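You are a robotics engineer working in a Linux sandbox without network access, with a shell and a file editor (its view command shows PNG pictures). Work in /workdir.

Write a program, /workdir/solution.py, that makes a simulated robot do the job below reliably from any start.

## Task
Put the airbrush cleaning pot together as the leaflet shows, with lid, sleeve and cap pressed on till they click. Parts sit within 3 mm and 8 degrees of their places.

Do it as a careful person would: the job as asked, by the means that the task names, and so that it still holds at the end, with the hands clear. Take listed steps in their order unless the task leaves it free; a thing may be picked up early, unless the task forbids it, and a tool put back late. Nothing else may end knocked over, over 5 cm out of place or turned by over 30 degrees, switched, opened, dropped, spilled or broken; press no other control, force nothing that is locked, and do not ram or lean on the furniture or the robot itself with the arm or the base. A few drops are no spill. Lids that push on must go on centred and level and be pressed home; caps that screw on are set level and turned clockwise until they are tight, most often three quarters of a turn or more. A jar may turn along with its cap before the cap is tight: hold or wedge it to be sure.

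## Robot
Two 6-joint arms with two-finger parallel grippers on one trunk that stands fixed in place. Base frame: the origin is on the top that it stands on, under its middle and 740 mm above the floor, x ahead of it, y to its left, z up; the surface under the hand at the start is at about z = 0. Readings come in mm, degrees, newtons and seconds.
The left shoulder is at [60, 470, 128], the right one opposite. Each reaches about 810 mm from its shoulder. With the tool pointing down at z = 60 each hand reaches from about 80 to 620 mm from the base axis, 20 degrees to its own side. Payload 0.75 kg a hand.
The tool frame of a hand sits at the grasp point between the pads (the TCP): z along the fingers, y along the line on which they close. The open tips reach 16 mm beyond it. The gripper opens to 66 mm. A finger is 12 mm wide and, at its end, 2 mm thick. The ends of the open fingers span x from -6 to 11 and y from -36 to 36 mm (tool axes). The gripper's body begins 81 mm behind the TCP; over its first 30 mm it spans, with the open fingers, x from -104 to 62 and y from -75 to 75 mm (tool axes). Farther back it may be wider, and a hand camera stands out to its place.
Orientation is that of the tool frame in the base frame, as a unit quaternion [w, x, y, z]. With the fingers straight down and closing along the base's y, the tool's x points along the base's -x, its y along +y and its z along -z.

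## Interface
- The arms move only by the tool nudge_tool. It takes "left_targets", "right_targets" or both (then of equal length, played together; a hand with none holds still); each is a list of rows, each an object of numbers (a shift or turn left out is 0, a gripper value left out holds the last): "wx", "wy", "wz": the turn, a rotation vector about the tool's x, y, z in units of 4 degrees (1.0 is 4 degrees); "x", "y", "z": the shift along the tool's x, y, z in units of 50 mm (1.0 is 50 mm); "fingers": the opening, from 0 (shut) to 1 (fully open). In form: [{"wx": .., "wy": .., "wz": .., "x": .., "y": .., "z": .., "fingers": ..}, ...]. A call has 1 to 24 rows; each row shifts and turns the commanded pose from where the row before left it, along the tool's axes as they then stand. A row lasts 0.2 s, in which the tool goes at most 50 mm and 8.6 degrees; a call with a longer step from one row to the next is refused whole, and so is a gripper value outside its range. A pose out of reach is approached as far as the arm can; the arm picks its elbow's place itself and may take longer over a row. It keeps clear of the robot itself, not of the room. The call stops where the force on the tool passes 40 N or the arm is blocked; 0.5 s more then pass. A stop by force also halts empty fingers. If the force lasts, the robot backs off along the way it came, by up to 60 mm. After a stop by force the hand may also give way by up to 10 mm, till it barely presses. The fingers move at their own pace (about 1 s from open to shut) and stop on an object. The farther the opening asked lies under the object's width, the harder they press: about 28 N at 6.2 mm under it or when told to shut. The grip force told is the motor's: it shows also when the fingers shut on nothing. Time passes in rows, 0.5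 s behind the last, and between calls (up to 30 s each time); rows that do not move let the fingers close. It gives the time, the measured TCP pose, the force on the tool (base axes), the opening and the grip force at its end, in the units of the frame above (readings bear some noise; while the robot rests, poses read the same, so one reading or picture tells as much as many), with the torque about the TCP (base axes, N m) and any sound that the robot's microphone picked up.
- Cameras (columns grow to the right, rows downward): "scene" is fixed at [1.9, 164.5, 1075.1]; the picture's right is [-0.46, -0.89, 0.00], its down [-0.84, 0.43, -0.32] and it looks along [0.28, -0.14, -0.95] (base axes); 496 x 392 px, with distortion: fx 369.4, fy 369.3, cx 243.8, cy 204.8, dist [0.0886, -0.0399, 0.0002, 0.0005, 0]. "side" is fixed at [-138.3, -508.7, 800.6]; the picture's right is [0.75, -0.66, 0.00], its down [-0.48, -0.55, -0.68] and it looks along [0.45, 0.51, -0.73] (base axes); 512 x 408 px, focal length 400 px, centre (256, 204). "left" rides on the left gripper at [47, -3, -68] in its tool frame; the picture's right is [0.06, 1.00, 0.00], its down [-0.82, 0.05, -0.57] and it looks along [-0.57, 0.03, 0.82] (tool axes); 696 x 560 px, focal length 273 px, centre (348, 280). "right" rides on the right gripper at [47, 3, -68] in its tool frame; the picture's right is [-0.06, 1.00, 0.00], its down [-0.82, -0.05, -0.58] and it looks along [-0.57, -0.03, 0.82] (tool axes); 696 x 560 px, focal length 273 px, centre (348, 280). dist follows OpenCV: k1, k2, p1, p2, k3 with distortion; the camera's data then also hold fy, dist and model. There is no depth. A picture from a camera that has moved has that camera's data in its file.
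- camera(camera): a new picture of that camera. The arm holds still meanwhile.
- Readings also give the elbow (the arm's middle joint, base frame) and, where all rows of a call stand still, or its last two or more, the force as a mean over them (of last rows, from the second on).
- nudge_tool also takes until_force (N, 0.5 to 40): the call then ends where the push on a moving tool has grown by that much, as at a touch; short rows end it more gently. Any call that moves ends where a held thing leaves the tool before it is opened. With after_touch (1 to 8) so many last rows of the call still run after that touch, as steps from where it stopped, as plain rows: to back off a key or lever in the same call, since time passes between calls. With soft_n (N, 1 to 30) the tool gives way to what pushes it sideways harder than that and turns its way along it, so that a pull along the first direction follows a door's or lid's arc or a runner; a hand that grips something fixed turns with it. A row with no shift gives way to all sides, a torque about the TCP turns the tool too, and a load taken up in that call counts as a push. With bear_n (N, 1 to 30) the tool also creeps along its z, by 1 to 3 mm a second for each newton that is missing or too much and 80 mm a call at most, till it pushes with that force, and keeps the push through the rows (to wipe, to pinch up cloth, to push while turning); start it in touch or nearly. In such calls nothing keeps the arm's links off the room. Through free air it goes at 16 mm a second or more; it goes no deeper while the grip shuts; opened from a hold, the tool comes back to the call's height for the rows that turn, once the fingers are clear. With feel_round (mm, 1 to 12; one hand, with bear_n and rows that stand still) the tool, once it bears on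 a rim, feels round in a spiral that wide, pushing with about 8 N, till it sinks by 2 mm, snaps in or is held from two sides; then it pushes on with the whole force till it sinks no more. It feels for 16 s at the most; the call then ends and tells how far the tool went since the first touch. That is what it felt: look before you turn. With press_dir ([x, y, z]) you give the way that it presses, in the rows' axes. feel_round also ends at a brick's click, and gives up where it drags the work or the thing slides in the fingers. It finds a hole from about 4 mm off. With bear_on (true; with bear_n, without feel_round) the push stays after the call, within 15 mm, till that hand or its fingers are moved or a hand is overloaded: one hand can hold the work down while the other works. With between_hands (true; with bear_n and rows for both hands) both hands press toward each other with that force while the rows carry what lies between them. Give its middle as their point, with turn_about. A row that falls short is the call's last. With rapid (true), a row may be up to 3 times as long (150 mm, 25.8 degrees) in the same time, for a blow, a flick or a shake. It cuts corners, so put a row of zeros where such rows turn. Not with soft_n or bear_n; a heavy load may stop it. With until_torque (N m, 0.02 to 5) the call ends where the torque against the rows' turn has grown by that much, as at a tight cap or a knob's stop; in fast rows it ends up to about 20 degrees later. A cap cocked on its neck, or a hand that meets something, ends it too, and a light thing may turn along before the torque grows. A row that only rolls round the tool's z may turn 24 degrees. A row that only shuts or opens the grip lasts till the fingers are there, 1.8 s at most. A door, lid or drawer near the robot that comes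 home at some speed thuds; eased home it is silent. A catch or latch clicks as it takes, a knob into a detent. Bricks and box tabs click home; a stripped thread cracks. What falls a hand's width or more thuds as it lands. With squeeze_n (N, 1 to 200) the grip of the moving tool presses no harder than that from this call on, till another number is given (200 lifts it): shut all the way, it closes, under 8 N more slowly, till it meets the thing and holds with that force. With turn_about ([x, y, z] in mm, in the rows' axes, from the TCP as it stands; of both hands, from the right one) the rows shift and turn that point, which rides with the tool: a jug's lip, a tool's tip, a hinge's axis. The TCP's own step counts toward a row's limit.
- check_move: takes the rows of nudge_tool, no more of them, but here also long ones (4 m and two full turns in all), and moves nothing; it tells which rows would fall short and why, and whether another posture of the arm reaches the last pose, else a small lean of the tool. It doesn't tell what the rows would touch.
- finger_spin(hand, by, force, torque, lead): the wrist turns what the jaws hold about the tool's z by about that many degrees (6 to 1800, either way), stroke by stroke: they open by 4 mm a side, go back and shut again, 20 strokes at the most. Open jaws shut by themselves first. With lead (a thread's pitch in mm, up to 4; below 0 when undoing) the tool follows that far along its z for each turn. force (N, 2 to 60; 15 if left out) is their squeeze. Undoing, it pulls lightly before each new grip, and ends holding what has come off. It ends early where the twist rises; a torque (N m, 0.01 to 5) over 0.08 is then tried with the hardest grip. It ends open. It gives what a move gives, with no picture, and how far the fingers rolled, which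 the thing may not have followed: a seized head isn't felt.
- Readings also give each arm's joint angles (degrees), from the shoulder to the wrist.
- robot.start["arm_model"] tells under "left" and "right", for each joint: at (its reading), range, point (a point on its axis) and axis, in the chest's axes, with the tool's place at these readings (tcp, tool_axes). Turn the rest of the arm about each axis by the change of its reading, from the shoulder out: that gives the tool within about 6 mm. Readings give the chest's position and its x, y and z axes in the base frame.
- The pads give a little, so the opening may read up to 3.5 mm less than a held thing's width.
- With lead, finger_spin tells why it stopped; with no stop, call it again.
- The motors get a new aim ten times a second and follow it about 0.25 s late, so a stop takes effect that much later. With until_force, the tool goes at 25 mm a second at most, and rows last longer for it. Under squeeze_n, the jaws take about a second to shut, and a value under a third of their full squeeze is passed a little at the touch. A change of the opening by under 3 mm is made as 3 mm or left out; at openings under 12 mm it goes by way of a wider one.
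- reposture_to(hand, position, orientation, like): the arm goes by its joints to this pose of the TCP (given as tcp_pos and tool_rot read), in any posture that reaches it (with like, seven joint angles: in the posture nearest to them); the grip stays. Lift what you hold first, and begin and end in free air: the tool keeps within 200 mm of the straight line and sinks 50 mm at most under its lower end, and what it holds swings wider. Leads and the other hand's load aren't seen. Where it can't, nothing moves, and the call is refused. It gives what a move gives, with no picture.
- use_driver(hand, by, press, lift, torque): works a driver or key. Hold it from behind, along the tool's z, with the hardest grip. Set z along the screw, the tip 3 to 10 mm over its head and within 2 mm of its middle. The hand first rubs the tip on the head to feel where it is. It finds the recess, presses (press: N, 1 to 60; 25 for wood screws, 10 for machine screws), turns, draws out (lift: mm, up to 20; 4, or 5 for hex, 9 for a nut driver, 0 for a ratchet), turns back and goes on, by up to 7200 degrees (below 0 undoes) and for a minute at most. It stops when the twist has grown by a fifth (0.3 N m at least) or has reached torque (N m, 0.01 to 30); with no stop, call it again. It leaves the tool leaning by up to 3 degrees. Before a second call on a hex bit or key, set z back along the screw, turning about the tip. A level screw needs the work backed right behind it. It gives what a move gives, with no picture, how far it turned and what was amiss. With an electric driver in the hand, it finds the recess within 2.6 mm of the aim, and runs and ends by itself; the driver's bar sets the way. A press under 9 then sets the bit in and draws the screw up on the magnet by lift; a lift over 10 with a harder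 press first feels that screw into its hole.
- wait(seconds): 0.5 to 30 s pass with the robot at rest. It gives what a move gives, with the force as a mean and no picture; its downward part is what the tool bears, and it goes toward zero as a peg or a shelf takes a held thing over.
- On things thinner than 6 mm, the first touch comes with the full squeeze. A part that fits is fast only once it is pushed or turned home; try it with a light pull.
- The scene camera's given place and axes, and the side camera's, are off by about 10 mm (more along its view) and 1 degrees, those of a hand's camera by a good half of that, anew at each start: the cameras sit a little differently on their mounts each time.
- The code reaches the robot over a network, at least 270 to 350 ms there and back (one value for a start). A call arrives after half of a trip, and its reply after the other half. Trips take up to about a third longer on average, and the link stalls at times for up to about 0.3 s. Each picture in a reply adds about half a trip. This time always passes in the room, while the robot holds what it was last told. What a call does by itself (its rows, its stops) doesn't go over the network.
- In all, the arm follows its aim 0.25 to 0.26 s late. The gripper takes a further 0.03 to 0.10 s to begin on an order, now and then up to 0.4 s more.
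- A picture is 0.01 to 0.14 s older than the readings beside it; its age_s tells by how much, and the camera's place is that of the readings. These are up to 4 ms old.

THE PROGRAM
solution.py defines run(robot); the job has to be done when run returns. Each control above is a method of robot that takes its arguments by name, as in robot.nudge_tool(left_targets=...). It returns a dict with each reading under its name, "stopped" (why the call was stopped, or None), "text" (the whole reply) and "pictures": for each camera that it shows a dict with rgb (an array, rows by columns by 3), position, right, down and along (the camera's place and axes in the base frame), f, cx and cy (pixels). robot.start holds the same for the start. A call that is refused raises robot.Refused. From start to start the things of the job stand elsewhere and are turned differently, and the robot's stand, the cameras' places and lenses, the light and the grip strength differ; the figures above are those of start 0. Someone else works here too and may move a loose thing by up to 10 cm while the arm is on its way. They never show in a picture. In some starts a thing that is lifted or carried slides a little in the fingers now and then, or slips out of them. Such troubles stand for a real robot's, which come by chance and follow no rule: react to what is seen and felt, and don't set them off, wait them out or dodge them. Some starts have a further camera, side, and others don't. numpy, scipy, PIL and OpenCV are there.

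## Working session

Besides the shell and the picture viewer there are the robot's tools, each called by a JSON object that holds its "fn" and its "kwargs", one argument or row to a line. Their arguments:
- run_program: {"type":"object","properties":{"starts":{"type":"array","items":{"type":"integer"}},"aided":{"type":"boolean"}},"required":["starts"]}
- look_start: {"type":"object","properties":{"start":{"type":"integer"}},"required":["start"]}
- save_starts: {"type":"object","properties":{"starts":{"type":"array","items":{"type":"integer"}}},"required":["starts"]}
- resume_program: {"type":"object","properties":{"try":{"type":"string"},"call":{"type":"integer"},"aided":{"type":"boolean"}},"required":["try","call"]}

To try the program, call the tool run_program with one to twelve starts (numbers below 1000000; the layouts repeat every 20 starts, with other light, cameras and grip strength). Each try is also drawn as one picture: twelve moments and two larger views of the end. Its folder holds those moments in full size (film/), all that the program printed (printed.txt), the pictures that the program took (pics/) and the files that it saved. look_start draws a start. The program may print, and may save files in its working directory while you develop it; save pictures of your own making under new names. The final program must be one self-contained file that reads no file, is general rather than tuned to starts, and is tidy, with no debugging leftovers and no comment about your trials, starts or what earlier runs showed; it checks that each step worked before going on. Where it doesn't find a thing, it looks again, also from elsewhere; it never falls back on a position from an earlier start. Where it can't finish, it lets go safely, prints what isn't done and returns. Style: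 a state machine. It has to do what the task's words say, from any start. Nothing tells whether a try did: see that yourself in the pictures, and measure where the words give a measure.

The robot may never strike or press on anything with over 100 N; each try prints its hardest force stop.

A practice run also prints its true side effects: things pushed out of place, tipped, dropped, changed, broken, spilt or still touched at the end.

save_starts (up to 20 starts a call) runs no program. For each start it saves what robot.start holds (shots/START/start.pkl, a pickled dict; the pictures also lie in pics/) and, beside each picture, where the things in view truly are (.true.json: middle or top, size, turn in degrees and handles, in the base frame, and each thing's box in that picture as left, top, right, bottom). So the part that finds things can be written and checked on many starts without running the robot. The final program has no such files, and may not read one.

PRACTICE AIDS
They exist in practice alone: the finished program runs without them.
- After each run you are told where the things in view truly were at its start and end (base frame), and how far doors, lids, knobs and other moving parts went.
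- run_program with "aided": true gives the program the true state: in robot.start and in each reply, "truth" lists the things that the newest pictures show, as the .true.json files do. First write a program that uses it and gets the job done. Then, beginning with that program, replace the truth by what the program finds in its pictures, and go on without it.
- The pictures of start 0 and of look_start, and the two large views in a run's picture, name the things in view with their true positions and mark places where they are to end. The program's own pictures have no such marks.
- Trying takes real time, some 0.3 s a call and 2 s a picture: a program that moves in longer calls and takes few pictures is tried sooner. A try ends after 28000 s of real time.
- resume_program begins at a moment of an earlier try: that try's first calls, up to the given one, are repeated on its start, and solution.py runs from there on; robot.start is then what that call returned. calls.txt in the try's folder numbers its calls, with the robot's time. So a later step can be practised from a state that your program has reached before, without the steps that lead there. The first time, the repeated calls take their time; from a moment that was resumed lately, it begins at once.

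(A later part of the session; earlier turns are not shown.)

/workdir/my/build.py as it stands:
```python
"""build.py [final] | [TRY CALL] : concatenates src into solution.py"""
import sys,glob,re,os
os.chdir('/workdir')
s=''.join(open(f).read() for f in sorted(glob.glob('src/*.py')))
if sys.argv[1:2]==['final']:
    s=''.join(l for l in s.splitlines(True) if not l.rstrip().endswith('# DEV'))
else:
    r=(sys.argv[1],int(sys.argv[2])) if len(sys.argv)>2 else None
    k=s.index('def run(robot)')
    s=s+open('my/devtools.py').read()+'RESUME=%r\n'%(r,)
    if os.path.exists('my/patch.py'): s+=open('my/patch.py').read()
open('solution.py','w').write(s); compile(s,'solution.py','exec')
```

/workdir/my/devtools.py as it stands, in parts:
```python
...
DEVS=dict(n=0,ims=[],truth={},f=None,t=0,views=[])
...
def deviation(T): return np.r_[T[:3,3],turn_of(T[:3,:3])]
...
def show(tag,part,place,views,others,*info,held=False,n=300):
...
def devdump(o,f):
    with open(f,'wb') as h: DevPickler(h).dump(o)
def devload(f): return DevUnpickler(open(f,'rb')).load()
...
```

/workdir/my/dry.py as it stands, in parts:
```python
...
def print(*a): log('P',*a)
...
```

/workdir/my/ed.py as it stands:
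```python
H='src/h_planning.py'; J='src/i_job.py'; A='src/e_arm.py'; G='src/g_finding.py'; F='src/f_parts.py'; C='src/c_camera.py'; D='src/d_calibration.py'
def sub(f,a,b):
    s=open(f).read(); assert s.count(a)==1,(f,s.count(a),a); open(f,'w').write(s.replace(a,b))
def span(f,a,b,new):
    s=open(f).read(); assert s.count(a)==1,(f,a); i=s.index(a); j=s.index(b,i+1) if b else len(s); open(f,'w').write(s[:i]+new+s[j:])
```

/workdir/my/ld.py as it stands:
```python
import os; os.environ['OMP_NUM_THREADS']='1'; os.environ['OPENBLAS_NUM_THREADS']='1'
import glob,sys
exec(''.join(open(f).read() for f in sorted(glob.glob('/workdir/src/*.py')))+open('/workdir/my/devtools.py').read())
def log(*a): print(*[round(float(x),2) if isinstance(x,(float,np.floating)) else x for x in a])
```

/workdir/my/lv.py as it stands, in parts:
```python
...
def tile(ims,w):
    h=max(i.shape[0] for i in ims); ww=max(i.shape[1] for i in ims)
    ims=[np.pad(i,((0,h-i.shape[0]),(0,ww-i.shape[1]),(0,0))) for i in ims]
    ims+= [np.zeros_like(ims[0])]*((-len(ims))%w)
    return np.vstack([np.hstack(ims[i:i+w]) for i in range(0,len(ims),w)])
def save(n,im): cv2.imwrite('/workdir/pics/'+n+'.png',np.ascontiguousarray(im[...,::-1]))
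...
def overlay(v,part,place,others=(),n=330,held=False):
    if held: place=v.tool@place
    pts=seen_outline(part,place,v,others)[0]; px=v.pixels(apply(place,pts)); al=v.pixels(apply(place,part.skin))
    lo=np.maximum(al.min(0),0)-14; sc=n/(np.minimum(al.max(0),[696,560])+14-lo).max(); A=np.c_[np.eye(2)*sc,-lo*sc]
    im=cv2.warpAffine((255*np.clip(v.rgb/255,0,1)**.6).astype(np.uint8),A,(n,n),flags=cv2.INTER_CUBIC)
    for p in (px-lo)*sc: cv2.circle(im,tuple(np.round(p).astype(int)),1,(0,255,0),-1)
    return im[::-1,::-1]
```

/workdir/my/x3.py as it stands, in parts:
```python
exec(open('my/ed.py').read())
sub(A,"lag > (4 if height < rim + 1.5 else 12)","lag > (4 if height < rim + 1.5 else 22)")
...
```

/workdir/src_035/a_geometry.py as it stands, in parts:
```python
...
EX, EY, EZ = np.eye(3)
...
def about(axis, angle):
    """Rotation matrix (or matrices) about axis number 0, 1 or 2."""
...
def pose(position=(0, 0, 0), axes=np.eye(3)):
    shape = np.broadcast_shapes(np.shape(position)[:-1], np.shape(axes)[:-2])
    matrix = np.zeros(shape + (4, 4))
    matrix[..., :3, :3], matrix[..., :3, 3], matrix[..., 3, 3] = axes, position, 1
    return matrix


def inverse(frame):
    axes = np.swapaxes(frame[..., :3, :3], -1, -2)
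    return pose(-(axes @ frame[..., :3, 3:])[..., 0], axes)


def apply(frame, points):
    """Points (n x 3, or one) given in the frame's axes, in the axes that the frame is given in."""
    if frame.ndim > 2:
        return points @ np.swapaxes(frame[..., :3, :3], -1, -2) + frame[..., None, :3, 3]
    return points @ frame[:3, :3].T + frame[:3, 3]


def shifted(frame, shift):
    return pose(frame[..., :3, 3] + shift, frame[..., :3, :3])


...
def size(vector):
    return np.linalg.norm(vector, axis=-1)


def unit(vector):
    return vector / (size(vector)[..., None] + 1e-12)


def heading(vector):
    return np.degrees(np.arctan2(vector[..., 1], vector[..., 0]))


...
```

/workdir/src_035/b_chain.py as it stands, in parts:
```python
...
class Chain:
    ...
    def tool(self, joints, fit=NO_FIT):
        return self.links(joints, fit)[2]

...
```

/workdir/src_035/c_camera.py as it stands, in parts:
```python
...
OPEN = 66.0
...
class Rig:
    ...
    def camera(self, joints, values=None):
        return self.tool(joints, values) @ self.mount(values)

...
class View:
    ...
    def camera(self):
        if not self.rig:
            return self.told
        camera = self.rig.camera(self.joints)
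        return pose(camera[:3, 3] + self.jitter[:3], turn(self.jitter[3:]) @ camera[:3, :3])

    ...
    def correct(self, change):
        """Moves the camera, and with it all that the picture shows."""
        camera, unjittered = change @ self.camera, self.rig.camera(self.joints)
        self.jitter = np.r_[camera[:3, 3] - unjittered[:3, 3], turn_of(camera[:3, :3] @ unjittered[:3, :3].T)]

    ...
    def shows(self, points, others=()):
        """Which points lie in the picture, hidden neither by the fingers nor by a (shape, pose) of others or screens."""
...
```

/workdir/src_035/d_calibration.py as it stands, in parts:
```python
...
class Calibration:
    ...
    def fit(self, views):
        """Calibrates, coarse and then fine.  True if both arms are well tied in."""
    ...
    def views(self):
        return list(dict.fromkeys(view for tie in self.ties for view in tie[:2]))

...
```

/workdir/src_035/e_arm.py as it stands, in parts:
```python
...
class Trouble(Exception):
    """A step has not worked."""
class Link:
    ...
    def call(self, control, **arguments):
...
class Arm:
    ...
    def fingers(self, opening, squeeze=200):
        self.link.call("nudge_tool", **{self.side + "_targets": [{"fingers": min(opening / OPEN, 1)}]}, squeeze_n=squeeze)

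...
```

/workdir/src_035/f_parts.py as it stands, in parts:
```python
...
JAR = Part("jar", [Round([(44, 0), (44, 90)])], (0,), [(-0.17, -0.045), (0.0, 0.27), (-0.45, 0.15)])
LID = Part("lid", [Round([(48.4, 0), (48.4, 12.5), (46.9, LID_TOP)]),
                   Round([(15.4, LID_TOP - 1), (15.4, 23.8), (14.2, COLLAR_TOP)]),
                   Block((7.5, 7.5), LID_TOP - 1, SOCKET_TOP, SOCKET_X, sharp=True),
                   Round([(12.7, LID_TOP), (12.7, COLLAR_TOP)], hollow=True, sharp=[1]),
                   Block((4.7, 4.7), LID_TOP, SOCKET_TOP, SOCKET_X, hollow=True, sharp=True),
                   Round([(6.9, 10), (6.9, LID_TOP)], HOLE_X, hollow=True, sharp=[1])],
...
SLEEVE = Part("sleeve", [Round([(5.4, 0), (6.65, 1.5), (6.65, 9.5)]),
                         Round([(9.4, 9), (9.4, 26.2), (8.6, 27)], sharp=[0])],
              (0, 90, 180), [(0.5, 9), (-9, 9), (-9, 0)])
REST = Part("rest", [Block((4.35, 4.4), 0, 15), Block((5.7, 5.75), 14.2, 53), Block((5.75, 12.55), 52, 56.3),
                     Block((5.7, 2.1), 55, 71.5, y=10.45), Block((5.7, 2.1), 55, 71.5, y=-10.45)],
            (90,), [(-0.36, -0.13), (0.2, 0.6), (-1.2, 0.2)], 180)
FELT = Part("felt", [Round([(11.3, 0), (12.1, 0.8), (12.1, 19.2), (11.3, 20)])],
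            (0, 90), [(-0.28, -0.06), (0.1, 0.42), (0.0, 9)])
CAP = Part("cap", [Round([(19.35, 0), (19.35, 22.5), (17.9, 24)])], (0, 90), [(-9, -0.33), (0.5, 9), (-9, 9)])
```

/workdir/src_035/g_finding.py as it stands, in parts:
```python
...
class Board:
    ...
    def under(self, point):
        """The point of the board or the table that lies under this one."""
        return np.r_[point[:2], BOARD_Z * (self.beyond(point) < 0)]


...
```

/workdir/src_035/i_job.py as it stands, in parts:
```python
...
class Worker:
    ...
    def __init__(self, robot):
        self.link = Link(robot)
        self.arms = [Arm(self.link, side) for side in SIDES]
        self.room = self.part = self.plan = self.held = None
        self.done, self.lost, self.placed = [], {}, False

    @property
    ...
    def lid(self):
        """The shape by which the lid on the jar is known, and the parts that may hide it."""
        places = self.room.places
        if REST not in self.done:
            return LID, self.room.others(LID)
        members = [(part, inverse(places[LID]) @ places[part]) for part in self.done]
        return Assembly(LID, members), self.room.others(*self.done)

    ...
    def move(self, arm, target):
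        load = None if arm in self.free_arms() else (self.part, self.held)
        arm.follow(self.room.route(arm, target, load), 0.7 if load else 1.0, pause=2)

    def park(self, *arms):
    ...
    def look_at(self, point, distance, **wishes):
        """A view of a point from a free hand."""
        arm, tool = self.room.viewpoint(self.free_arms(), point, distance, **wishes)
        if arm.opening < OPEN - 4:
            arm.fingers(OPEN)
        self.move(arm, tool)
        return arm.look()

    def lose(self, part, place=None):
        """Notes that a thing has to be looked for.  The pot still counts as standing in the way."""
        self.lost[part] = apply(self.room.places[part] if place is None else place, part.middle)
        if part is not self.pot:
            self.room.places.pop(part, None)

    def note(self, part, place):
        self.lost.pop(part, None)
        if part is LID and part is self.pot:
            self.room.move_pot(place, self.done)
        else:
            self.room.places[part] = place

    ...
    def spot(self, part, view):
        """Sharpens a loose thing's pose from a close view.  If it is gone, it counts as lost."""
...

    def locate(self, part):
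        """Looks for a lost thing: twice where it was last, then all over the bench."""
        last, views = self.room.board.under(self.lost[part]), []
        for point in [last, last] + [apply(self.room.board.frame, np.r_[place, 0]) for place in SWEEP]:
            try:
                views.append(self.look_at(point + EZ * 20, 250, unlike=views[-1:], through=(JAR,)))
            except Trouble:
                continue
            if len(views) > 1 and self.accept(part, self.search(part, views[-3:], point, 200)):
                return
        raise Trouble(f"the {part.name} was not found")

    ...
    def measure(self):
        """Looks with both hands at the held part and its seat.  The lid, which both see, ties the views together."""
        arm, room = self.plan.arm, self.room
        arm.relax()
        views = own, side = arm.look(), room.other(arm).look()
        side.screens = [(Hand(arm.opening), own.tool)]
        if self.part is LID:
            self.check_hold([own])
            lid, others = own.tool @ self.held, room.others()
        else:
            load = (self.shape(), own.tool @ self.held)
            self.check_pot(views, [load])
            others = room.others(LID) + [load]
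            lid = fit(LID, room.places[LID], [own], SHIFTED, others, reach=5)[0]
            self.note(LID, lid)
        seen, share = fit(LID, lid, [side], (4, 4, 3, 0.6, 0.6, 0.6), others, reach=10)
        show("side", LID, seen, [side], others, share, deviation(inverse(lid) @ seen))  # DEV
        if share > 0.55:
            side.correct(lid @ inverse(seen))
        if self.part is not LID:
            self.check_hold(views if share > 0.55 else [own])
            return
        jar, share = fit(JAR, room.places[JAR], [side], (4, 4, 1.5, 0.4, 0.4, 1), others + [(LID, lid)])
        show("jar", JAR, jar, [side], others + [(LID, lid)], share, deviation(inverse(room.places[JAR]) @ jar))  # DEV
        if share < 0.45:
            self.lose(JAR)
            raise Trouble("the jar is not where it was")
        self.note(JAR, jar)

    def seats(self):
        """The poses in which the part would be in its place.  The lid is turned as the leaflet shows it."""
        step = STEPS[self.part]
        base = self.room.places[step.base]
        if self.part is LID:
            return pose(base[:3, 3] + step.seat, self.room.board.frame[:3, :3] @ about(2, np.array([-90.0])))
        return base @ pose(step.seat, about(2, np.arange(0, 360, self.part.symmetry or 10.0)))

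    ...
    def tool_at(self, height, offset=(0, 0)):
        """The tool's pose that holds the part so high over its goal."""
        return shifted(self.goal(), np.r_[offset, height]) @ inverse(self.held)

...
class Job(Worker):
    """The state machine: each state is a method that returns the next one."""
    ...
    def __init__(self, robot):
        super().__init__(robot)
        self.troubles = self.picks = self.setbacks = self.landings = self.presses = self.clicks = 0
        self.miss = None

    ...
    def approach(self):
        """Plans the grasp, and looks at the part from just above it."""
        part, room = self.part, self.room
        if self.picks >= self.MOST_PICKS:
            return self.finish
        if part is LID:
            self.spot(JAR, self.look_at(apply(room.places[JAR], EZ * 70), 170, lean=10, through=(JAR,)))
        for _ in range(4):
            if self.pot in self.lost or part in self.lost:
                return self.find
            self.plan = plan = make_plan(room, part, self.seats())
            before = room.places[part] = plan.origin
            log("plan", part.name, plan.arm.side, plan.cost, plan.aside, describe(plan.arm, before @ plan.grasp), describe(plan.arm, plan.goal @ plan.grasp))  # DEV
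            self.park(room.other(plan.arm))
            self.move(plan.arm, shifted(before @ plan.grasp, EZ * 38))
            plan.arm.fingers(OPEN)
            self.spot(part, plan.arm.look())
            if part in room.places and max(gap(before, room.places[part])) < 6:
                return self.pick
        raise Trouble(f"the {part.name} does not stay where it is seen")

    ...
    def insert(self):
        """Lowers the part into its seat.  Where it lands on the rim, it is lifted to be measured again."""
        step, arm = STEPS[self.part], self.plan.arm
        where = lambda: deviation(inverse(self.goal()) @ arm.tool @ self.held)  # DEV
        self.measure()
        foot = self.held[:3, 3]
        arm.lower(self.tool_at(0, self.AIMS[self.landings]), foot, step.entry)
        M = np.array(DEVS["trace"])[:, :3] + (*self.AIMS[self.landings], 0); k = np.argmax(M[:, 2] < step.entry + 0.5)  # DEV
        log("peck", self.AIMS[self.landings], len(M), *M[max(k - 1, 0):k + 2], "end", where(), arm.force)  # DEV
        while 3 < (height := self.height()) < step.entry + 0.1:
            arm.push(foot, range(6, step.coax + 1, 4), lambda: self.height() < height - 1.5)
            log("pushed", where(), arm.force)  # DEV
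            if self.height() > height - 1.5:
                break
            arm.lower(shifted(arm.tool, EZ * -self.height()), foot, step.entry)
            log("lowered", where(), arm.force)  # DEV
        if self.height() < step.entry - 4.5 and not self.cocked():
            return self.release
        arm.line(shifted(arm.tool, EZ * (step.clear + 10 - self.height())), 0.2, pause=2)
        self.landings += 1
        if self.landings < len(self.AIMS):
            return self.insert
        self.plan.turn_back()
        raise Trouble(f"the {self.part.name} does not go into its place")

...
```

{"fn": "run_program", "kwargs": {
  "starts": [44,47,15,19,23,26,30,31,37,38,39,49],
  "aided": true
}}

```text
start 44: the program ran to its end; ended at 165 s after 73 calls; force stops 0; side effects: pot lid is still touched; picture: runs/036_start44/film.png
truly, at the start (base frame, mm): glass jar middle [250.0, -8.0, 57.0], turned -129.0 degrees; forked rest middle [200.0, 289.0, 18.0], turned -164.0 degrees; felt filter middle [303.0, -166.0, 22.0], turned 126.0 degrees; pot lid middle [214.0, 155.0, 26.0], turned 15.0 degrees; rubber inlet sleeve middle [175.0, -136.0, 21.0], turned 155.0 degrees; filter cap middle [348.0, -108.0, 24.0], turned 179.0 degrees; work board middle [251.0, 29.0, 12.0], turned -89.0 degrees; cleaning pot leaflet middle [529.0, -22.0, 133.0], turned -90.0 degrees
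truly, at the end (base frame, mm): glass jar middle [250.0, -8.0, 57.0], turned -129.0 degrees; forked rest middle [200.0, 289.0, 18.0], turned -164.0 degrees; felt filter middle [303.0, -166.0, 22.0], turned 126.0 degrees; pot lid middle [251.0, -8.0, 128.0], turned -89.0 degrees; rubber inlet sleeve middle [175.0, -136.0, 21.0], turned 155.0 degrees; filter cap middle [348.0, -108.0, 24.0], turned 179.0 degrees; work board middle [251.0, 29.0, 12.0], turned -89.0 degrees; cleaning pot leaflet middle [529.0, -22.0, 133.0], turned -90.0 degrees

start 47: the program ran to its end; ended at 154 s after 74 calls; force stops 0; side effects: pot lid is still touched; picture: runs/036_start47/film.png
truly, at the start (base frame, mm): glass jar middle [191.0, -48.0, 57.0], turned 97.0 degrees; forked rest middle [177.0, 288.0, 18.0], turned -162.0 degrees; felt filter middle [344.0, -75.0, 22.0], turned 126.0 degrees; pot lid middle [291.0, 184.0, 26.0], turned -39.0 degrees; rubber inlet sleeve middle [183.0, -206.0, 21.0], turned -111.0 degrees; filter cap middle [326.0, 14.0, 24.0], turned 18.0 degrees; display stand box middle [322.0, 674.0, 8.0], turned -92.0 degrees
truly, at the end (base frame, mm): glass jar middle [191.0, -48.0, 57.0], turned 97.0 degrees; forked rest middle [177.0, 288.0, 18.0], turned -162.0 degrees; felt filter middle [344.0, -75.0, 22.0], turned 126.0 degrees; pot lid middle [192.0, -47.0, 126.0], turned -87.0 degrees; rubber inlet sleeve middle [183.0, -206.0, 21.0], turned -111.0 degrees; filter cap middle [326.0, 14.0, 24.0], turned 18.0 degrees; work board middle [237.0, 30.0, 12.0], turned -87.0 degrees; cleaning pot leaflet middle [517.0, 24.0, 133.0], turned -91.0 degrees

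start 15: the program ran to its end; ended at 219 s after 99 calls; force stops 0; side effects: pot lid is still touched; picture: runs/036_start15/film.png
truly, at the start (base frame, mm): glass jar middle [395.0, -96.0, 57.0], turned -102.0 degrees; forked rest middle [252.0, 236.0, 18.0], turned -166.0 degrees; felt filter middle [260.0, -39.0, 22.0], turned -89.0 degrees; pot lid middle [310.0, 118.0, 26.0], turned 77.0 degrees; rubber inlet sleeve middle [224.0, -29.0, 21.0], turned -69.0 degrees; filter cap middle [312.0, -224.0, 24.0], turned 164.0 degrees; work board middle [298.0, -25.0, 12.0], turned -90.0 degrees; cleaning pot leaflet middle [570.0, -104.0, 133.0], turned -92.0 degrees
truly, at the end (base frame, mm): glass jar middle [395.0, -96.0, 57.0], turned -102.0 degrees; forked rest middle [252.0, 236.0, 18.0], turned -166.0 degrees; felt filter middle [260.0, -39.0, 22.0], turned -89.0 degrees; pot lid middle [395.0, -97.0, 128.0], turned -85.0 degrees; rubber inlet sleeve middle [224.0, -29.0, 21.0], turned -69.0 degrees; filter cap middle [312.0, -224.0, 24.0], turned 164.0 degrees; cleaning pot leaflet middle [570.0, -104.0, 133.0], turned -92.0 degrees; work board middle [298.0, -25.0, 12.0], turned -90.0 degrees
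carry: the left arm was stopped: stopped in row 8 (left hand): the held thing left the tool; the commanded pose is now the measured one

start 19: the program ran to its end; ended at 149 s after 74 calls; force stops 0; side effects: pot lid is still touched; picture: runs/036_start19/film.png
truly, at the start (base frame, mm): glass jar middle [335.0, -190.0, 57.0], turned 130.0 degrees; forked rest middle [199.0, 252.0, 18.0], turned -166.0 degrees; felt filter middle [330.0, 9.0, 22.0], turned 152.0 degrees; pot lid middle [291.0, 130.0, 26.0], turned 41.0 degrees; rubber inlet sleeve middle [169.0, -317.0, 21.0], turned 151.0 degrees; filter cap middle [228.0, -25.0, 24.0], turned 40.0 degrees; display stand box middle [322.0, 674.0, 8.0], turned -92.0 degrees
truly, at the end (base frame, mm): glass jar middle [335.0, -190.0, 57.0], turned 130.0 degrees; forked rest middle [199.0, 252.0, 18.0], turned -166.0 degrees; felt filter middle [330.0, 9.0, 22.0], turned 152.0 degrees; pot lid middle [336.0, -191.0, 126.0], turned -86.0 degrees; rubber inlet sleeve middle [169.0, -317.0, 21.0], turned 151.0 degrees; filter cap middle [228.0, -25.0, 24.0], turned 40.0 degrees; work board middle [248.0, -8.0, 12.0], turned -89.0 degrees; cleaning pot leaflet middle [522.0, 47.0, 133.0], turned -88.0 degrees

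start 23: the program ran to its end; ended at 166 s after 74 calls; force stops 0; side effects: pot lid is still touched; picture: runs/036_start23/film.png
truly, at the start (base frame, mm): glass jar middle [348.0, 13.0, 57.0], turned 26.0 degrees; forked rest middle [203.0, 286.0, 18.0], turned -164.0 degrees; felt filter middle [235.0, 170.0, 22.0], turned 29.0 degrees; pot lid middle [208.0, 78.0, 26.0], turned 76.0 degrees; rubber inlet sleeve middle [220.0, -265.0, 21.0], turned -89.0 degrees; filter cap middle [325.0, -162.0, 24.0], turned -45.0 degrees; cleaning pot leaflet middle [528.0, -12.0, 133.0], turned -90.0 degrees; work board middle [255.0, 27.0, 12.0], turned -88.0 degrees
truly, at the end (base frame, mm): glass jar middle [348.0, 13.0, 57.0], turned 26.0 degrees; forked rest middle [203.0, 286.0, 18.0], turned -164.0 degrees; felt filter middle [235.0, 170.0, 22.0], turned 29.0 degrees; pot lid middle [348.0, 14.0, 123.0], turned -88.0 degrees; rubber inlet sleeve middle [220.0, -265.0, 21.0], turned -89.0 degrees; filter cap middle [325.0, -162.0, 24.0], turned -45.0 degrees; work board middle [255.0, 27.0, 12.0], turned -88.0 degrees; cleaning pot leaflet middle [528.0, -12.0, 133.0], turned -90.0 degrees

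start 26: the program ran to its end; ended at 165 s after 76 calls; force stops 0; side effects: pot lid is still touched; picture: runs/036_start26/film.png
truly, at the start (base frame, mm): glass jar middle [298.0, -22.0, 57.0], turned -155.0 degrees; forked rest middle [271.0, 270.0, 18.0], turned -161.0 degrees; felt filter middle [451.0, -158.0, 22.0], turned -161.0 degrees; pot lid middle [323.0, 140.0, 26.0], turned 31.0 degrees; rubber inlet sleeve middle [286.0, -305.0, 21.0], turned -164.0 degrees; filter cap middle [292.0, -146.0, 24.0], turned 55.0 degrees; work board middle [330.0, 12.0, 12.0], turned -87.0 degrees; cleaning pot leaflet middle [627.0, 28.0, 133.0], turned -89.0 degrees
truly, at the end (base frame, mm): glass jar middle [298.0, -22.0, 57.0], turned -155.0 degrees; forked rest middle [271.0, 270.0, 18.0], turned -162.0 degrees; felt filter middle [451.0, -158.0, 22.0], turned -161.0 degrees; pot lid middle [299.0, -22.0, 127.0], turned -87.0 degrees; rubber inlet sleeve middle [286.0, -305.0, 21.0], turned -164.0 degrees; filter cap middle [292.0, -146.0, 24.0], turned 55.0 degrees; work board middle [330.0, 12.0, 12.0], turned -87.0 degrees; cleaning pot leaflet middle [627.0, 28.0, 133.0], turned -89.0 degrees

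start 30: the program ran to its end; ended at 149 s after 73 calls; force stops 0; side effects: pot lid is still touched; picture: runs/036_start30/film.png
truly, at the start (base frame, mm): glass jar middle [361.0, -18.0, 57.0], turned 101.0 degrees; forked rest middle [302.0, 271.0, 18.0], turned -164.0 degrees; felt filter middle [402.0, 72.0, 22.0], turned -23.0 degrees; pot lid middle [318.0, 160.0, 26.0], turned -89.0 degrees; rubber inlet sleeve middle [282.0, -120.0, 26.0], turned -89.0 degrees; filter cap middle [371.0, -126.0, 24.0], turned 159.0 degrees; work board middle [351.0, 11.0, 12.0], turned -89.0 degrees; cleaning pot leaflet middle [633.0, -12.0, 133.0], turned -90.0 degrees
truly, at the end (base frame, mm): glass jar middle [420.0, -60.0, 57.0], turned 101.0 degrees; forked rest middle [302.0, 271.0, 18.0], turned -165.0 degrees; felt filter middle [402.0, 72.0, 22.0], turned -23.0 degrees; pot lid middle [420.0, -60.0, 128.0], turned -96.0 degrees; rubber inlet sleeve middle [282.0, -120.0, 26.0], turned -89.0 degrees; filter cap middle [371.0, -126.0, 24.0], turned 159.0 degrees; work board middle [351.0, 11.0, 12.0], turned -89.0 degrees; cleaning pot leaflet middle [633.0, -12.0, 133.0], turned -90.0 degrees

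start 31: the program ran to its end; ended at 173 s after 75 calls; force stops 0; side effects: pot lid is still touched; picture: runs/036_start31/film.png
truly, at the start (base frame, mm): glass jar middle [211.0, 4.0, 57.0], turned -23.0 degrees; forked rest middle [220.0, 294.0, 18.0], turned -164.0 degrees; felt filter middle [369.0, -69.0, 22.0], turned -13.0 degrees; pot lid middle [255.0, 181.0, 26.0], turned -105.0 degrees; rubber inlet sleeve middle [265.0, -234.0, 21.0], turned -168.0 degrees; filter cap middle [205.0, -147.0, 24.0], turned 38.0 degrees; cleaning pot leaflet middle [528.0, -12.0, 133.0], turned -90.0 degrees; work board middle [264.0, 34.0, 12.0], turned -90.0 degrees
truly, at the end (base frame, mm): glass jar middle [211.0, 4.0, 57.0], turned -23.0 degrees; forked rest middle [220.0, 294.0, 18.0], turned -165.0 degrees; felt filter middle [369.0, -69.0, 22.0], turned -13.0 degrees; pot lid middle [211.0, 3.0, 127.0], turned -90.0 degrees; rubber inlet sleeve middle [265.0, -234.0, 21.0], turned -168.0 degrees; filter cap middle [205.0, -147.0, 24.0], turned 38.0 degrees; work board middle [264.0, 34.0, 12.0], turned -90.0 degrees; cleaning pot leaflet middle [528.0, -12.0, 133.0], turned -90.0 degrees

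start 37: the program ran to its end; ended at 157 s after 74 calls; force stops 0; side effects: pot lid is still touched; picture: runs/036_start37/film.png
truly, at the start (base frame, mm): glass jar middle [443.0, -53.0, 57.0], turned 20.0 degrees; forked rest middle [292.0, 282.0, 18.0], turned -166.0 degrees; felt filter middle [424.0, -164.0, 22.0], turned 28.0 degrees; pot lid middle [350.0, 178.0, 26.0], turned -26.0 degrees; rubber inlet sleeve middle [368.0, -251.0, 21.0], turned 129.0 degrees; filter cap middle [338.0, -80.0, 24.0], turned -80.0 degrees; work board middle [339.0, 22.0, 12.0], turned -90.0 degrees; cleaning pot leaflet middle [620.0, 11.0, 133.0], turned -89.0 degrees
truly, at the end (base frame, mm): glass jar middle [443.0, -53.0, 57.0], turned 20.0 degrees; forked rest middle [292.0, 282.0, 18.0], turned -166.0 degrees; felt filter middle [424.0, -164.0, 22.0], turned 28.0 degrees; pot lid middle [443.0, -55.0, 127.0], turned -86.0 degrees; rubber inlet sleeve middle [368.0, -251.0, 21.0], turned 129.0 degrees; filter cap middle [338.0, -80.0, 24.0], turned -80.0 degrees; work board middle [339.0, 22.0, 12.0], turned -90.0 degrees; cleaning pot leaflet middle [620.0, 11.0, 133.0], turned -89.0 degrees

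start 38: the program ran to its end; ended at 155 s after 71 calls; force stops 0; side effects: pot lid is still touched; picture: runs/036_start38/film.png
truly, at the start (base frame, mm): glass jar middle [433.0, -36.0, 57.0], turned 158.0 degrees; forked rest middle [316.0, 275.0, 18.0], turned -169.0 degrees; felt filter middle [408.0, -185.0, 22.0], turned -171.0 degrees; pot lid middle [356.0, 131.0, 26.0], turned -16.0 degrees; rubber inlet sleeve middle [272.0, -114.0, 26.0], turned -93.0 degrees; filter cap middle [322.0, -129.0, 24.0], turned 78.0 degrees; work board middle [348.0, 13.0, 12.0], turned -93.0 degrees; cleaning pot leaflet middle [627.0, -12.0, 133.0], turned -90.0 degrees
truly, at the end (base frame, mm): glass jar middle [433.0, -36.0, 57.0], turned 158.0 degrees; forked rest middle [316.0, 275.0, 18.0], turned -169.0 degrees; felt filter middle [408.0, -185.0, 22.0], turned -171.0 degrees; pot lid middle [435.0, -36.0, 126.0], turned -92.0 degrees; rubber inlet sleeve middle [272.0, -114.0, 26.0], turned -93.0 degrees; filter cap middle [322.0, -129.0, 24.0], turned 78.0 degrees; work board middle [348.0, 13.0, 12.0], turned -93.0 degrees; cleaning pot leaflet middle [627.0, -12.0, 133.0], turned -90.0 degrees

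start 39: the program ran to its end; ended at 169 s after 83 calls; force stops 0; side effects: pot lid is still touched; picture: runs/036_start39/film.png
truly, at the start (base frame, mm): glass jar middle [335.0, -190.0, 57.0], turned 130.0 degrees; forked rest middle [199.0, 252.0, 18.0], turned -166.0 degrees; felt filter middle [330.0, 9.0, 22.0], turned 152.0 degrees; pot lid middle [291.0, 130.0, 26.0], turned 41.0 degrees; rubber inlet sleeve middle [169.0, -317.0, 21.0], turned 151.0 degrees; filter cap middle [228.0, -25.0, 24.0], turned 40.0 degrees; display stand box middle [322.0, 674.0, 8.0], turned -92.0 degrees
truly, at the end (base frame, mm): glass jar middle [312.0, -130.0, 57.0], turned 130.0 degrees; forked rest middle [199.0, 252.0, 18.0], turned -165.0 degrees; felt filter middle [330.0, 9.0, 22.0], turned 152.0 degrees; pot lid middle [311.0, -130.0, 126.0], turned -90.0 degrees; rubber inlet sleeve middle [169.0, -317.0, 21.0], turned 151.0 degrees; filter cap middle [228.0, -25.0, 24.0], turned 40.0 degrees; work board middle [248.0, -8.0, 12.0], turned -89.0 degrees; cleaning pot leaflet middle [522.0, 47.0, 133.0], turned -88.0 degrees

start 49: the program ran to its end; ended at 183 s after 79 calls; force stops 0; side effects: pot lid is still touched; picture: runs/036_start49/film.png
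truly, at the start (base frame, mm): glass jar middle [294.0, -72.0, 57.0], turned 5.0 degrees; forked rest middle [211.0, 247.0, 18.0], turned -167.0 degrees; felt filter middle [208.0, 43.0, 22.0], turned -48.0 degrees; pot lid middle [273.0, 142.0, 26.0], turned 129.0 degrees; rubber inlet sleeve middle [327.0, -237.0, 21.0], turned -29.0 degrees; filter cap middle [198.0, -182.0, 24.0], turned 40.0 degrees; work board middle [251.0, -14.0, 12.0], turned -91.0 degrees; cleaning pot leaflet middle [523.0, 57.0, 133.0], turned -92.0 degrees
truly, at the end (base frame, mm): glass jar middle [294.0, -72.0, 57.0], turned 5.0 degrees; forked rest middle [211.0, 247.0, 18.0], turned -167.0 degrees; felt filter middle [208.0, 43.0, 22.0], turned -48.0 degrees; pot lid middle [293.0, -72.0, 127.0], turned -91.0 degrees; rubber inlet sleeve middle [327.0, -237.0, 21.0], turned -29.0 degrees; filter cap middle [198.0, -182.0, 24.0], turned 40.0 degrees; work board middle [251.0, -14.0, 12.0], turned -91.0 degrees; cleaning pot leaflet middle [523.0, 57.0, 133.0], turned -92.0 degrees
```

```bash
cd /workdir && cat > my/y12.py <<'EOF'
exec(open('my/lv.py').read())
import copy
class Flanks(Part):
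    def __init__(s,p): vars(s).update(vars(p)); s.whole=p
    def outline(s,eye):
        P,T=s.whole.outline(eye); k=np.abs(T[:,2])>.9; return P[k],T[k]
FL=Flanks(JAR); ims=[]; R={}
np.set_printoptions(precision=1,suppress=True,floatmode='fixed',sign=' ')
for r in sorted(glob.glob('runs/036_*')):
    d=devload(r+'/exp.pkl'); others=d['others']; jar0=d['jar']
    own,side,held,t1,t2=d['B'][0]; lid=own.tool@held
    top=lambda p:apply(p,EZ*90)
    rel=lambda jar,lid=lid:(apply(lid,EZ*0)-top(jar))
    tr=np.array(t1['pot lid']['centre'])-t1['glass jar']['centre']-(0,0,59)
    out={'truth':tr,'spot':rel(jar0)}
    for i,(v,h,_) in enumerate(d['A']):
        o=others+[(LID,v.tool@h)]
        j,sh=fit(JAR,jar0,[v],(4,4,1,.4,.4,1),o); out['A%d'%i]=np.r_[rel(j),sh*10]
        if len(ims)<16: ims.append(overlay(v,JAR,j,o,380))
    S=[];az=[]
    for own_,side,h,_,_ in d['B']:
        l=own_.tool@h
        seen,sh=fit(LID,l,[side],(4,4,3,.6,.6,.6),others,reach=10)
        side.correct(lid@inverse(seen)); S.append(side); az.append(round(heading(side.camera[:3,3]-lid[:3,3])))
    o=others+[(LID,lid)]
    j,sh=fit(JAR,jar0,S[:1],(4,4,1.5,.4,.4,1),o); out['side']=np.r_[rel(j),sh*10]
    for n,ss in (('B01',S[:2]),('B02',S[::2]),('B012',S)):
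        j,sh=fit(FL,jar0,ss,(4,4,.1,.1,.1,1),o); out[n]=np.r_[rel(j),sh*10]
    print(r[5:],own.rig.side,az,[int(size(s.camera[:3,3]-lid[:3,3])) for s in S]); print('   ',*['%s%s'%kv for kv in out.items()])
    for k,v in out.items(): R.setdefault(k,[]).append(v[:3]-tr)
np.set_printoptions(precision=2)
for k,v in R.items(): print(k,np.mean(v,0),np.std(v,0))
save('g1',tile(ims,4))
EOF
python my/y12.py
```

```text
036_start15 left [-121, -76, 178] [193, 192, 279]
    truth[ 0.0 -1.0 11.0] spot[-0.1 -0.5 11.5] A0[-0.0 -0.0 11.3  8.6] side[-0.1 -1.8 10.1  9.3] B01[ 0.1 -0.7 11.5  6.8] B02[ 0.1 -0.7 11.5  6.8] B012[ 0.1 -0.6 11.5  6.5]
036_start19 right [90, 121, 121] [338, 338, 338]
    truth[  1.0   0.0  10.0] spot[ 0.3 -0.2 10.5] A0[-1.4  0.5 11.2  7.9] side[ 0.6  2.8  9.1  9.1] B01[  0.8   0.5  10.5   6.7] B02[  0.8   1.1  10.5   6.7] B012[  0.7   0.6  10.5   6.5]
036_start23 left [-106, -151, -76] [231, 229, 277]
    truth[ 0.0  1.0  5.0] spot[ 0.1  1.7  4.9] A0[-0.6  2.2  5.5  7.2] side[-0.1 -1.0  3.9  7.2] B01[ 0.1  1.3  4.9  7.4] B02[ 0.1  0.9  4.9  7.4] B012[ 0.1  1.2  4.9  7.2]
036_start26 left [-107, -46] [237, 231]
    truth[  1.0   0.0  11.0] spot[  0.7   0.8  10.9] A0[  1.9   1.6  11.5   7.1] A1[  0.1   1.0  11.5   7.9] side[ 0.1 -0.8  9.3  8.9] B01[  1.0   1.1  10.9   9.3] B02[  0.9   0.7  10.9   8.9] B012[  1.0   1.1  10.9   9.3]
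036_start30 right [90, 90, 166] [202, 201, 292]
    truth[  0.0   0.0  12.0] spot[-0.4  0.3 11.5] A0[-1.5  1.4 11.5  4.3] A1[  0.6   0.7  11.6   7.0] side[ 0.1  2.0  9.7  9.3] B01[  1.7   6.6  11.5   8.5] B02[  0.2   0.7  11.5   8.0] B012[  0.2   0.7  11.5   7.9]
036_start31 left [-135, -45, -136] [221, 272, 221]
    truth[ 0.0 -1.0 10.0] spot[-0.1 -0.5  9.9] A0[-0.0 -0.3 10.0  5.4] A1[-0.1 -0.7 10.0  6.4] side[-0.6 -1.6  9.5  8.4] B01[-0.1 -1.1  9.9  8.3] B02[-1.0 -2.2  9.9  8.5] B012[-0.1 -1.2  9.9  7.8]
036_start37 left [-108, -92, -167] [239, 199, 294]
    truth[ 0.0 -1.0 11.0] spot[ 0.0 -1.4 11.1] A0[-1.5 -0.6 11.8  8.4] side[-0.3 -2.5  9.9  9.1] B01[ 0.4 -1.3 11.1  6.6] B02[ 0.1 -1.7 11.1  8.0] B012[ 0.4 -1.7 11.1  7.2]
036_start38 left [-106, -77] [189, 183]
    truth[  2.0   0.0  10.0] spot[ 2.1  1.0  9.5] A0[ 1.5  1.0  9.9  6.5] side[ 2.6  0.8  9.5  7.8] B01[ 2.5  0.8  9.5  8.0] B02[ 2.5 -0.5  9.5  5.9] B012[ 2.5  0.8  9.5  8.0]
036_start39 right [90, 90, 120] [340, 340, 344]
    truth[-1.0  0.0 10.0] spot[-0.5  0.3 10.0] A0[  0.8   1.5  10.9   8.0] A1[-1.7  0.1 10.8  8.3] side[ 0.0  2.4  9.4  9.2] B01[  0.7   4.3  10.0   7.1] B02[-0.1 -0.0 10.0  6.6] B012[-0.1  0.0 10.0  6.6]
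036_start44 left [-105, -60, -135] [271, 221, 225]
    truth[  1.0   0.0  12.0] spot[  1.0   0.1  11.7] A0[  0.3   0.7  12.3   7.7] side[ 0.8 -1.5 10.5  9.5] B01[  1.0   0.1  11.7   8.5] B02[ 0.8 -1.0 11.7  8.0] B012[ 1.2 -0.3 11.7  7.9]
036_start47 left [-77, -151] [237, 284]
    truth[ 0.0  1.0  8.0] spot[ 0.3  0.5  8.3] A0[ 1.7  1.0  8.5  6.1] side[ 2.8 -4.8  7.7  7.5] B01[ 0.7 -0.2  8.3  6.5] B02[ 0.0  1.5  8.3  8.2] B012[ 0.7 -0.2  8.3  6.5]
036_start49 left [-106, -62, -166] [235, 280, 282]
    truth[-2.0  0.0  8.0] spot[-1.7  0.0  8.0] A0[-0.7  2.0  8.9  7.2] A1[-3.3 -0.4  8.9  7.8] side[-2.2 -0.8  6.4  9.7] B01[-2.0 -2.6  8.0  5.6] B02[-2.0 -0.6  8.0  7.2] B012[-1.8 -0.4  8.0  6.8]
truth [ 0.00  0.00  0.00] [ 0.00  0.00  0.00]
spot [-0.02  0.25 -0.03] [ 0.32  0.46  0.32]
A0 [-0.13  0.99  0.44] [ 1.29  0.55  0.46]
side [ 0.14 -0.47 -1.08] [ 0.95  2.23  0.57]
B01 [ 0.42  0.81 -0.03] [ 0.63  2.32  0.32]
B02 [ 0.05 -0.07 -0.03] [ 0.42  0.71  0.32]
B012 [ 0.25  0.08 -0.03] [ 0.32  0.66  0.32]
A1 [-0.50  0.34  0.37] [ 0.68  0.49  0.50]
```

```bash
cd /workdir
cat > my/y13.py <<'EOF'
exec(open('my/lv.py').read())
np.set_printoptions(precision=1,suppress=True,floatmode='fixed',sign=' '); R=[]
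for r in sorted(glob.glob('runs/036_*')):
    d=devload(r+'/exp.pkl'); others=d['others']; jar0=d['jar']
    for own,side,h,_,_ in d['B']:
        lid=own.tool@h
        seen,sh=fit(LID,lid,[side],(4,4,3,.6,.6,.6),others,reach=10)
        base=pose(axes=about(2,heading(side.camera[:3,3]-lid[:3,3]))); o=others+[(LID,lid)]
        row=[(inverse(base)@seen-inverse(base)@lid)[1,3]]
        for corr in (0,1):
            if corr: side.correct(lid@inverse(seen))
            for sp in ((4,4,1.5,.4,.4,1),(4,4,.3,.05,.05,1),(.1,4,.1,.05,.05,1)):
                j,sh=fit(JAR,inverse(base)@jar0,[side],sp,o,base)
                row+=[(apply(j,EZ*90)-apply(inverse(base)@jar0,EZ*90))[1],sh*10]
        print(r[5:],own.rig.side[0],np.array(row)); R.append(np.r_[row,own.rig.side=='left'])
R=np.array(R); np.set_printoptions(precision=2)
for k in (0,1): print(R[R[:,-1]==k].mean(0),R[R[:,-1]==k].std(0),sep='\n')
EOF
python my/y13.py
```

```text
036_start15 l [ 0.0 -0.6  9.3 -0.5  9.1 -0.3  7.4 -0.7  9.3 -0.6  9.2 -0.4  7.4]
036_start15 l [-0.1  0.6  7.0  0.8  6.7  1.1  4.8  0.8  6.9  1.0  6.5  1.2  4.3]
036_start15 l [ 0.4  0.4  9.5  0.5  9.4  0.4  7.2 -0.3  9.5 -0.3  9.2 -0.4  7.5]
036_start19 r [-0.4 -0.1  9.3 -0.0  9.2  0.1  6.0  0.3  9.2  0.3  9.2  0.5  6.2]
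036_start19 r [-0.4  0.6  8.2  0.5  8.2  0.3  5.7  1.0  8.2  0.9  8.2  0.8  5.8]
036_start19 r [-0.5  0.6  7.8  0.4  7.8  0.2  5.4  1.1  7.8  1.0  8.0  0.8  5.5]
036_start23 l [-0.1 -0.6  7.4 -0.7  7.4 -0.3  6.1 -0.6  7.2 -0.7  7.4 -0.2  5.9]
036_start23 l [-0.7 -1.0  8.6 -1.1  8.7 -0.9  6.8 -0.2  8.7 -0.4  8.6 -0.1  6.9]
036_start23 l [-0.6 -0.5  9.5 -0.4  9.4 -0.3  6.8  0.1  9.5  0.1  9.3  0.2  6.8]
036_start26 l [ 0.2  0.4  9.0  0.3  7.0 -0.0  7.2  0.2  8.9  0.2  7.1 -0.2  7.2]
036_start26 l [ 0.1 -0.4  9.2 -0.3  8.0 -0.5  6.9 -0.4  9.2 -0.3  8.5 -0.5  7.0]
036_start30 r [ 0.0  0.4  9.3  0.7  9.0  0.4  7.1  0.6  9.3  0.9  8.3  0.5  7.3]
036_start30 r [ 0.0  0.4  9.3  0.5  8.8  0.3  7.7  0.6  9.3  0.8  8.5  0.6  7.7]
036_start30 r [-0.5  0.1  9.2  0.2  8.9  0.3  5.6  0.6  9.0  0.7  8.8  0.6  7.0]
036_start31 l [ 0.1 -0.2  8.4 -0.2  8.4 -0.1  8.1 -0.4  8.4 -0.5  8.3 -0.3  8.2]
036_start31 l [-0.4 -0.7  9.0 -0.6  8.8 -0.5  7.1 -0.1  9.3 -0.0  8.9 -0.0  7.0]
036_start31 l [ 0.0 -0.3  8.8 -0.3  8.8 -0.2  7.7 -0.5  8.6 -0.5  8.6 -0.4  7.6]
036_start37 l [-0.2 -0.3  9.1 -0.3  9.2 -0.4  6.4 -0.0  9.1  0.0  8.9 -0.1  6.7]
036_start37 l [-0.1 -0.9  6.5 -0.9  6.4 -0.6  6.0 -0.9  6.7 -0.8  6.6 -0.6  6.2]
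036_start37 l [-0.5 -0.2  8.9 -0.3  8.9 -0.2  6.5  0.1  8.9 -0.0  8.4  0.2  6.2]
036_start38 l [-0.2 -0.7  7.8 -0.7  7.8 -0.7  8.1 -0.5  7.8 -0.5  7.8 -0.5  7.8]
036_start38 l [-0.2 -0.6  9.5 -0.7  9.3 -0.7  9.5 -0.3  9.3 -0.4  9.3 -0.4  9.3]
036_start39 r [ 0.0  0.6  9.2  0.5  9.2  0.3  6.1  0.5  9.2  0.3  9.2  0.3  6.5]
036_start39 r [ 0.1  0.6  9.1  0.5  9.1  0.3  5.9  0.4  9.0  0.3  9.0  0.2  6.5]
036_start39 r [ 0.1  0.1  8.7  0.1  8.5  0.1  6.3  0.0  8.5  0.1  8.4  0.0  6.7]
036_start44 l [ 0.2 -0.0  9.5  0.1  9.5  0.2  7.0 -0.2  9.5 -0.1  9.5  0.1  7.1]
036_start44 l [-0.0 -0.2  8.6 -0.1  8.8  0.0  8.3 -0.2  8.9 -0.1  9.0  0.1  8.4]
036_start44 l [ 0.2  0.0  8.8  0.1  8.7  0.4  8.1 -0.3  9.2 -0.2  8.8  0.0  8.2]
036_start47 l [-0.1 -1.5  7.6 -1.7  7.9 -0.1  6.9 -1.3  7.5 -1.5  7.9  0.0  7.4]
036_start47 l [-0.1 -0.0  7.1 -0.1  7.3  0.1  5.6 -0.1  7.2 -0.2  7.2  0.1  5.9]
036_start49 l [-0.3  0.0  9.7  0.1  9.2 -0.0  8.1  0.3  9.7  0.4  8.6  0.2  8.2]
036_start49 l [-0.1 -0.8  7.9 -0.7  7.9 -0.1  6.2 -0.7  8.0 -0.6  7.9 -0.3  7.1]
036_start49 l [ 0.7  1.1  8.5  1.1  8.2  1.1  5.4  0.3  8.5  0.2  8.1  0.2  5.8]
[-0.16  0.37  8.92  0.38  8.74  0.26  6.20  0.57  8.83  0.59  8.63  0.48  6.58  0.00]
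[ 0.25  0.24  0.52  0.21  0.45  0.10  0.70  0.32  0.52  0.33  0.41  0.24  0.66  0.00]
[-0.07 -0.29  8.55 -0.27  8.37 -0.11  7.00 -0.25  8.58 -0.23  8.32 -0.08  7.08  1.00]
[ 0.31  0.55  0.89  0.59  0.88  0.48  1.05  0.44  0.90  0.47  0.85  0.36  1.03  0.00]
```

```bash
cd /workdir && python - <<'EOF'
exec(open('my/ed.py').read())
span(J,'''        jar, share = fit(JAR, room.places[JAR], [side]''','''    def seats(self):''','''        self.check_jar(side, others + [(LID, lid)])

    def check_jar(self, view, others):
        """Sees that the jar stands under the lid.  A view from the side tells only its shift to the left or right."""
        before = self.room.places[JAR]
        place, share = fit(JAR, before, [view], (4, 4, 1.5, 0.4, 0.4, 1), others)
        shift = (place - before)[:3, 3]
        across = unit(np.cross(EZ, view.camera[:3, 3] - before[:3, 3]))
        show("jar", JAR, place, [view], others, share, deviation(inverse(before) @ place), shift @ across)  # DEV
        if share < 0.45 or size(shift) > 9 or abs(shift @ across) > 4:
            self.lose(JAR)
            raise Trouble("the jar is not where it was")
        if abs(shift @ across) > (0.8 if self.landings else 1.6):
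            self.note(JAR, shifted(before, (shift @ across) * across))

''')
sub(J,'''        self.done, self.lost, self.placed = [], {}, False
''','''        self.done, self.lost, self.placed, self.landings = [], {}, False, 0
''')
sub(J,"self.troubles = self.picks = self.setbacks = self.landings = self.presses","self.troubles = self.picks = self.setbacks = self.presses")
sub(J,"        if self.landings < len(self.AIMS):\n","        if self.landings < (3 if self.part is LID else len(self.AIMS)):\n")
sub(J,'''    def locate(self, part):''','''    def spot_jar(self):
        """Sharpens the jar's pose from above, where its whole rim shows."""
        self.spot(JAR, self.look_at(apply(self.room.places[JAR], EZ * 70), 170, lean=10, through=(JAR,)))

    def locate(self, part):''')
sub(J,'''            self.spot(JAR, self.look_at(apply(room.places[JAR], EZ * 70), 170, lean=10, through=(JAR,)))
''','''            self.spot_jar()
''')
EOF
cat > my/patch.py <<'EOF'
_S=int(os.getcwd().split('start')[-1]) if 'start' in os.getcwd() else 0
_SC={1:(JAR,(3,0),36),2:(JAR,(8,5),36),3:(JAR,(20,0),50),4:(JAR,(0,30),30),5:(JAR,(-2,-2),20),6:(CAP,(25,0),90),7:(FELT,(0,25),90),8:(SLEEVE,(20,10),90),9:(REST,(10,0),90),10:(JAR,(50,10),40),12:(CAP,(0,5),130),13:(JAR,(-12,12),60)}
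def _aim(self):
    arm, room = self.plan.arm, self.room
    base,off,h=_SC[_S]
    t=self.tool_at(h,off)
    if base is not JAR:
        t=shifted(t,np.r_[apply(room.places[base],base.middle)[:2]-room.places[JAR][:2,3],-80])
    self.move(arm,t); arm.fingers(OPEN); self.link.call('wait',seconds=1)
    last=room.board.under((arm.tool@self.held)[:3,3]); self.held=None
    self.park(*self.arms); views=[]
    for k in range(3):
        views.append(self.look_at(last + EZ * 20, 250, unlike=views[-1:], through=(JAR,)))
    r=self.link.reply; self.link.reply={k:v for k,v in r.items() if k!='pictures'}
    devdump(dict(job=self,views=views,last=last,truth=DEVS['truth']),'exp.pkl')
Job.aim=_aim; _aim.__name__='aim'
EOF
python my/build.py && echo ok
```

```text
ok
```

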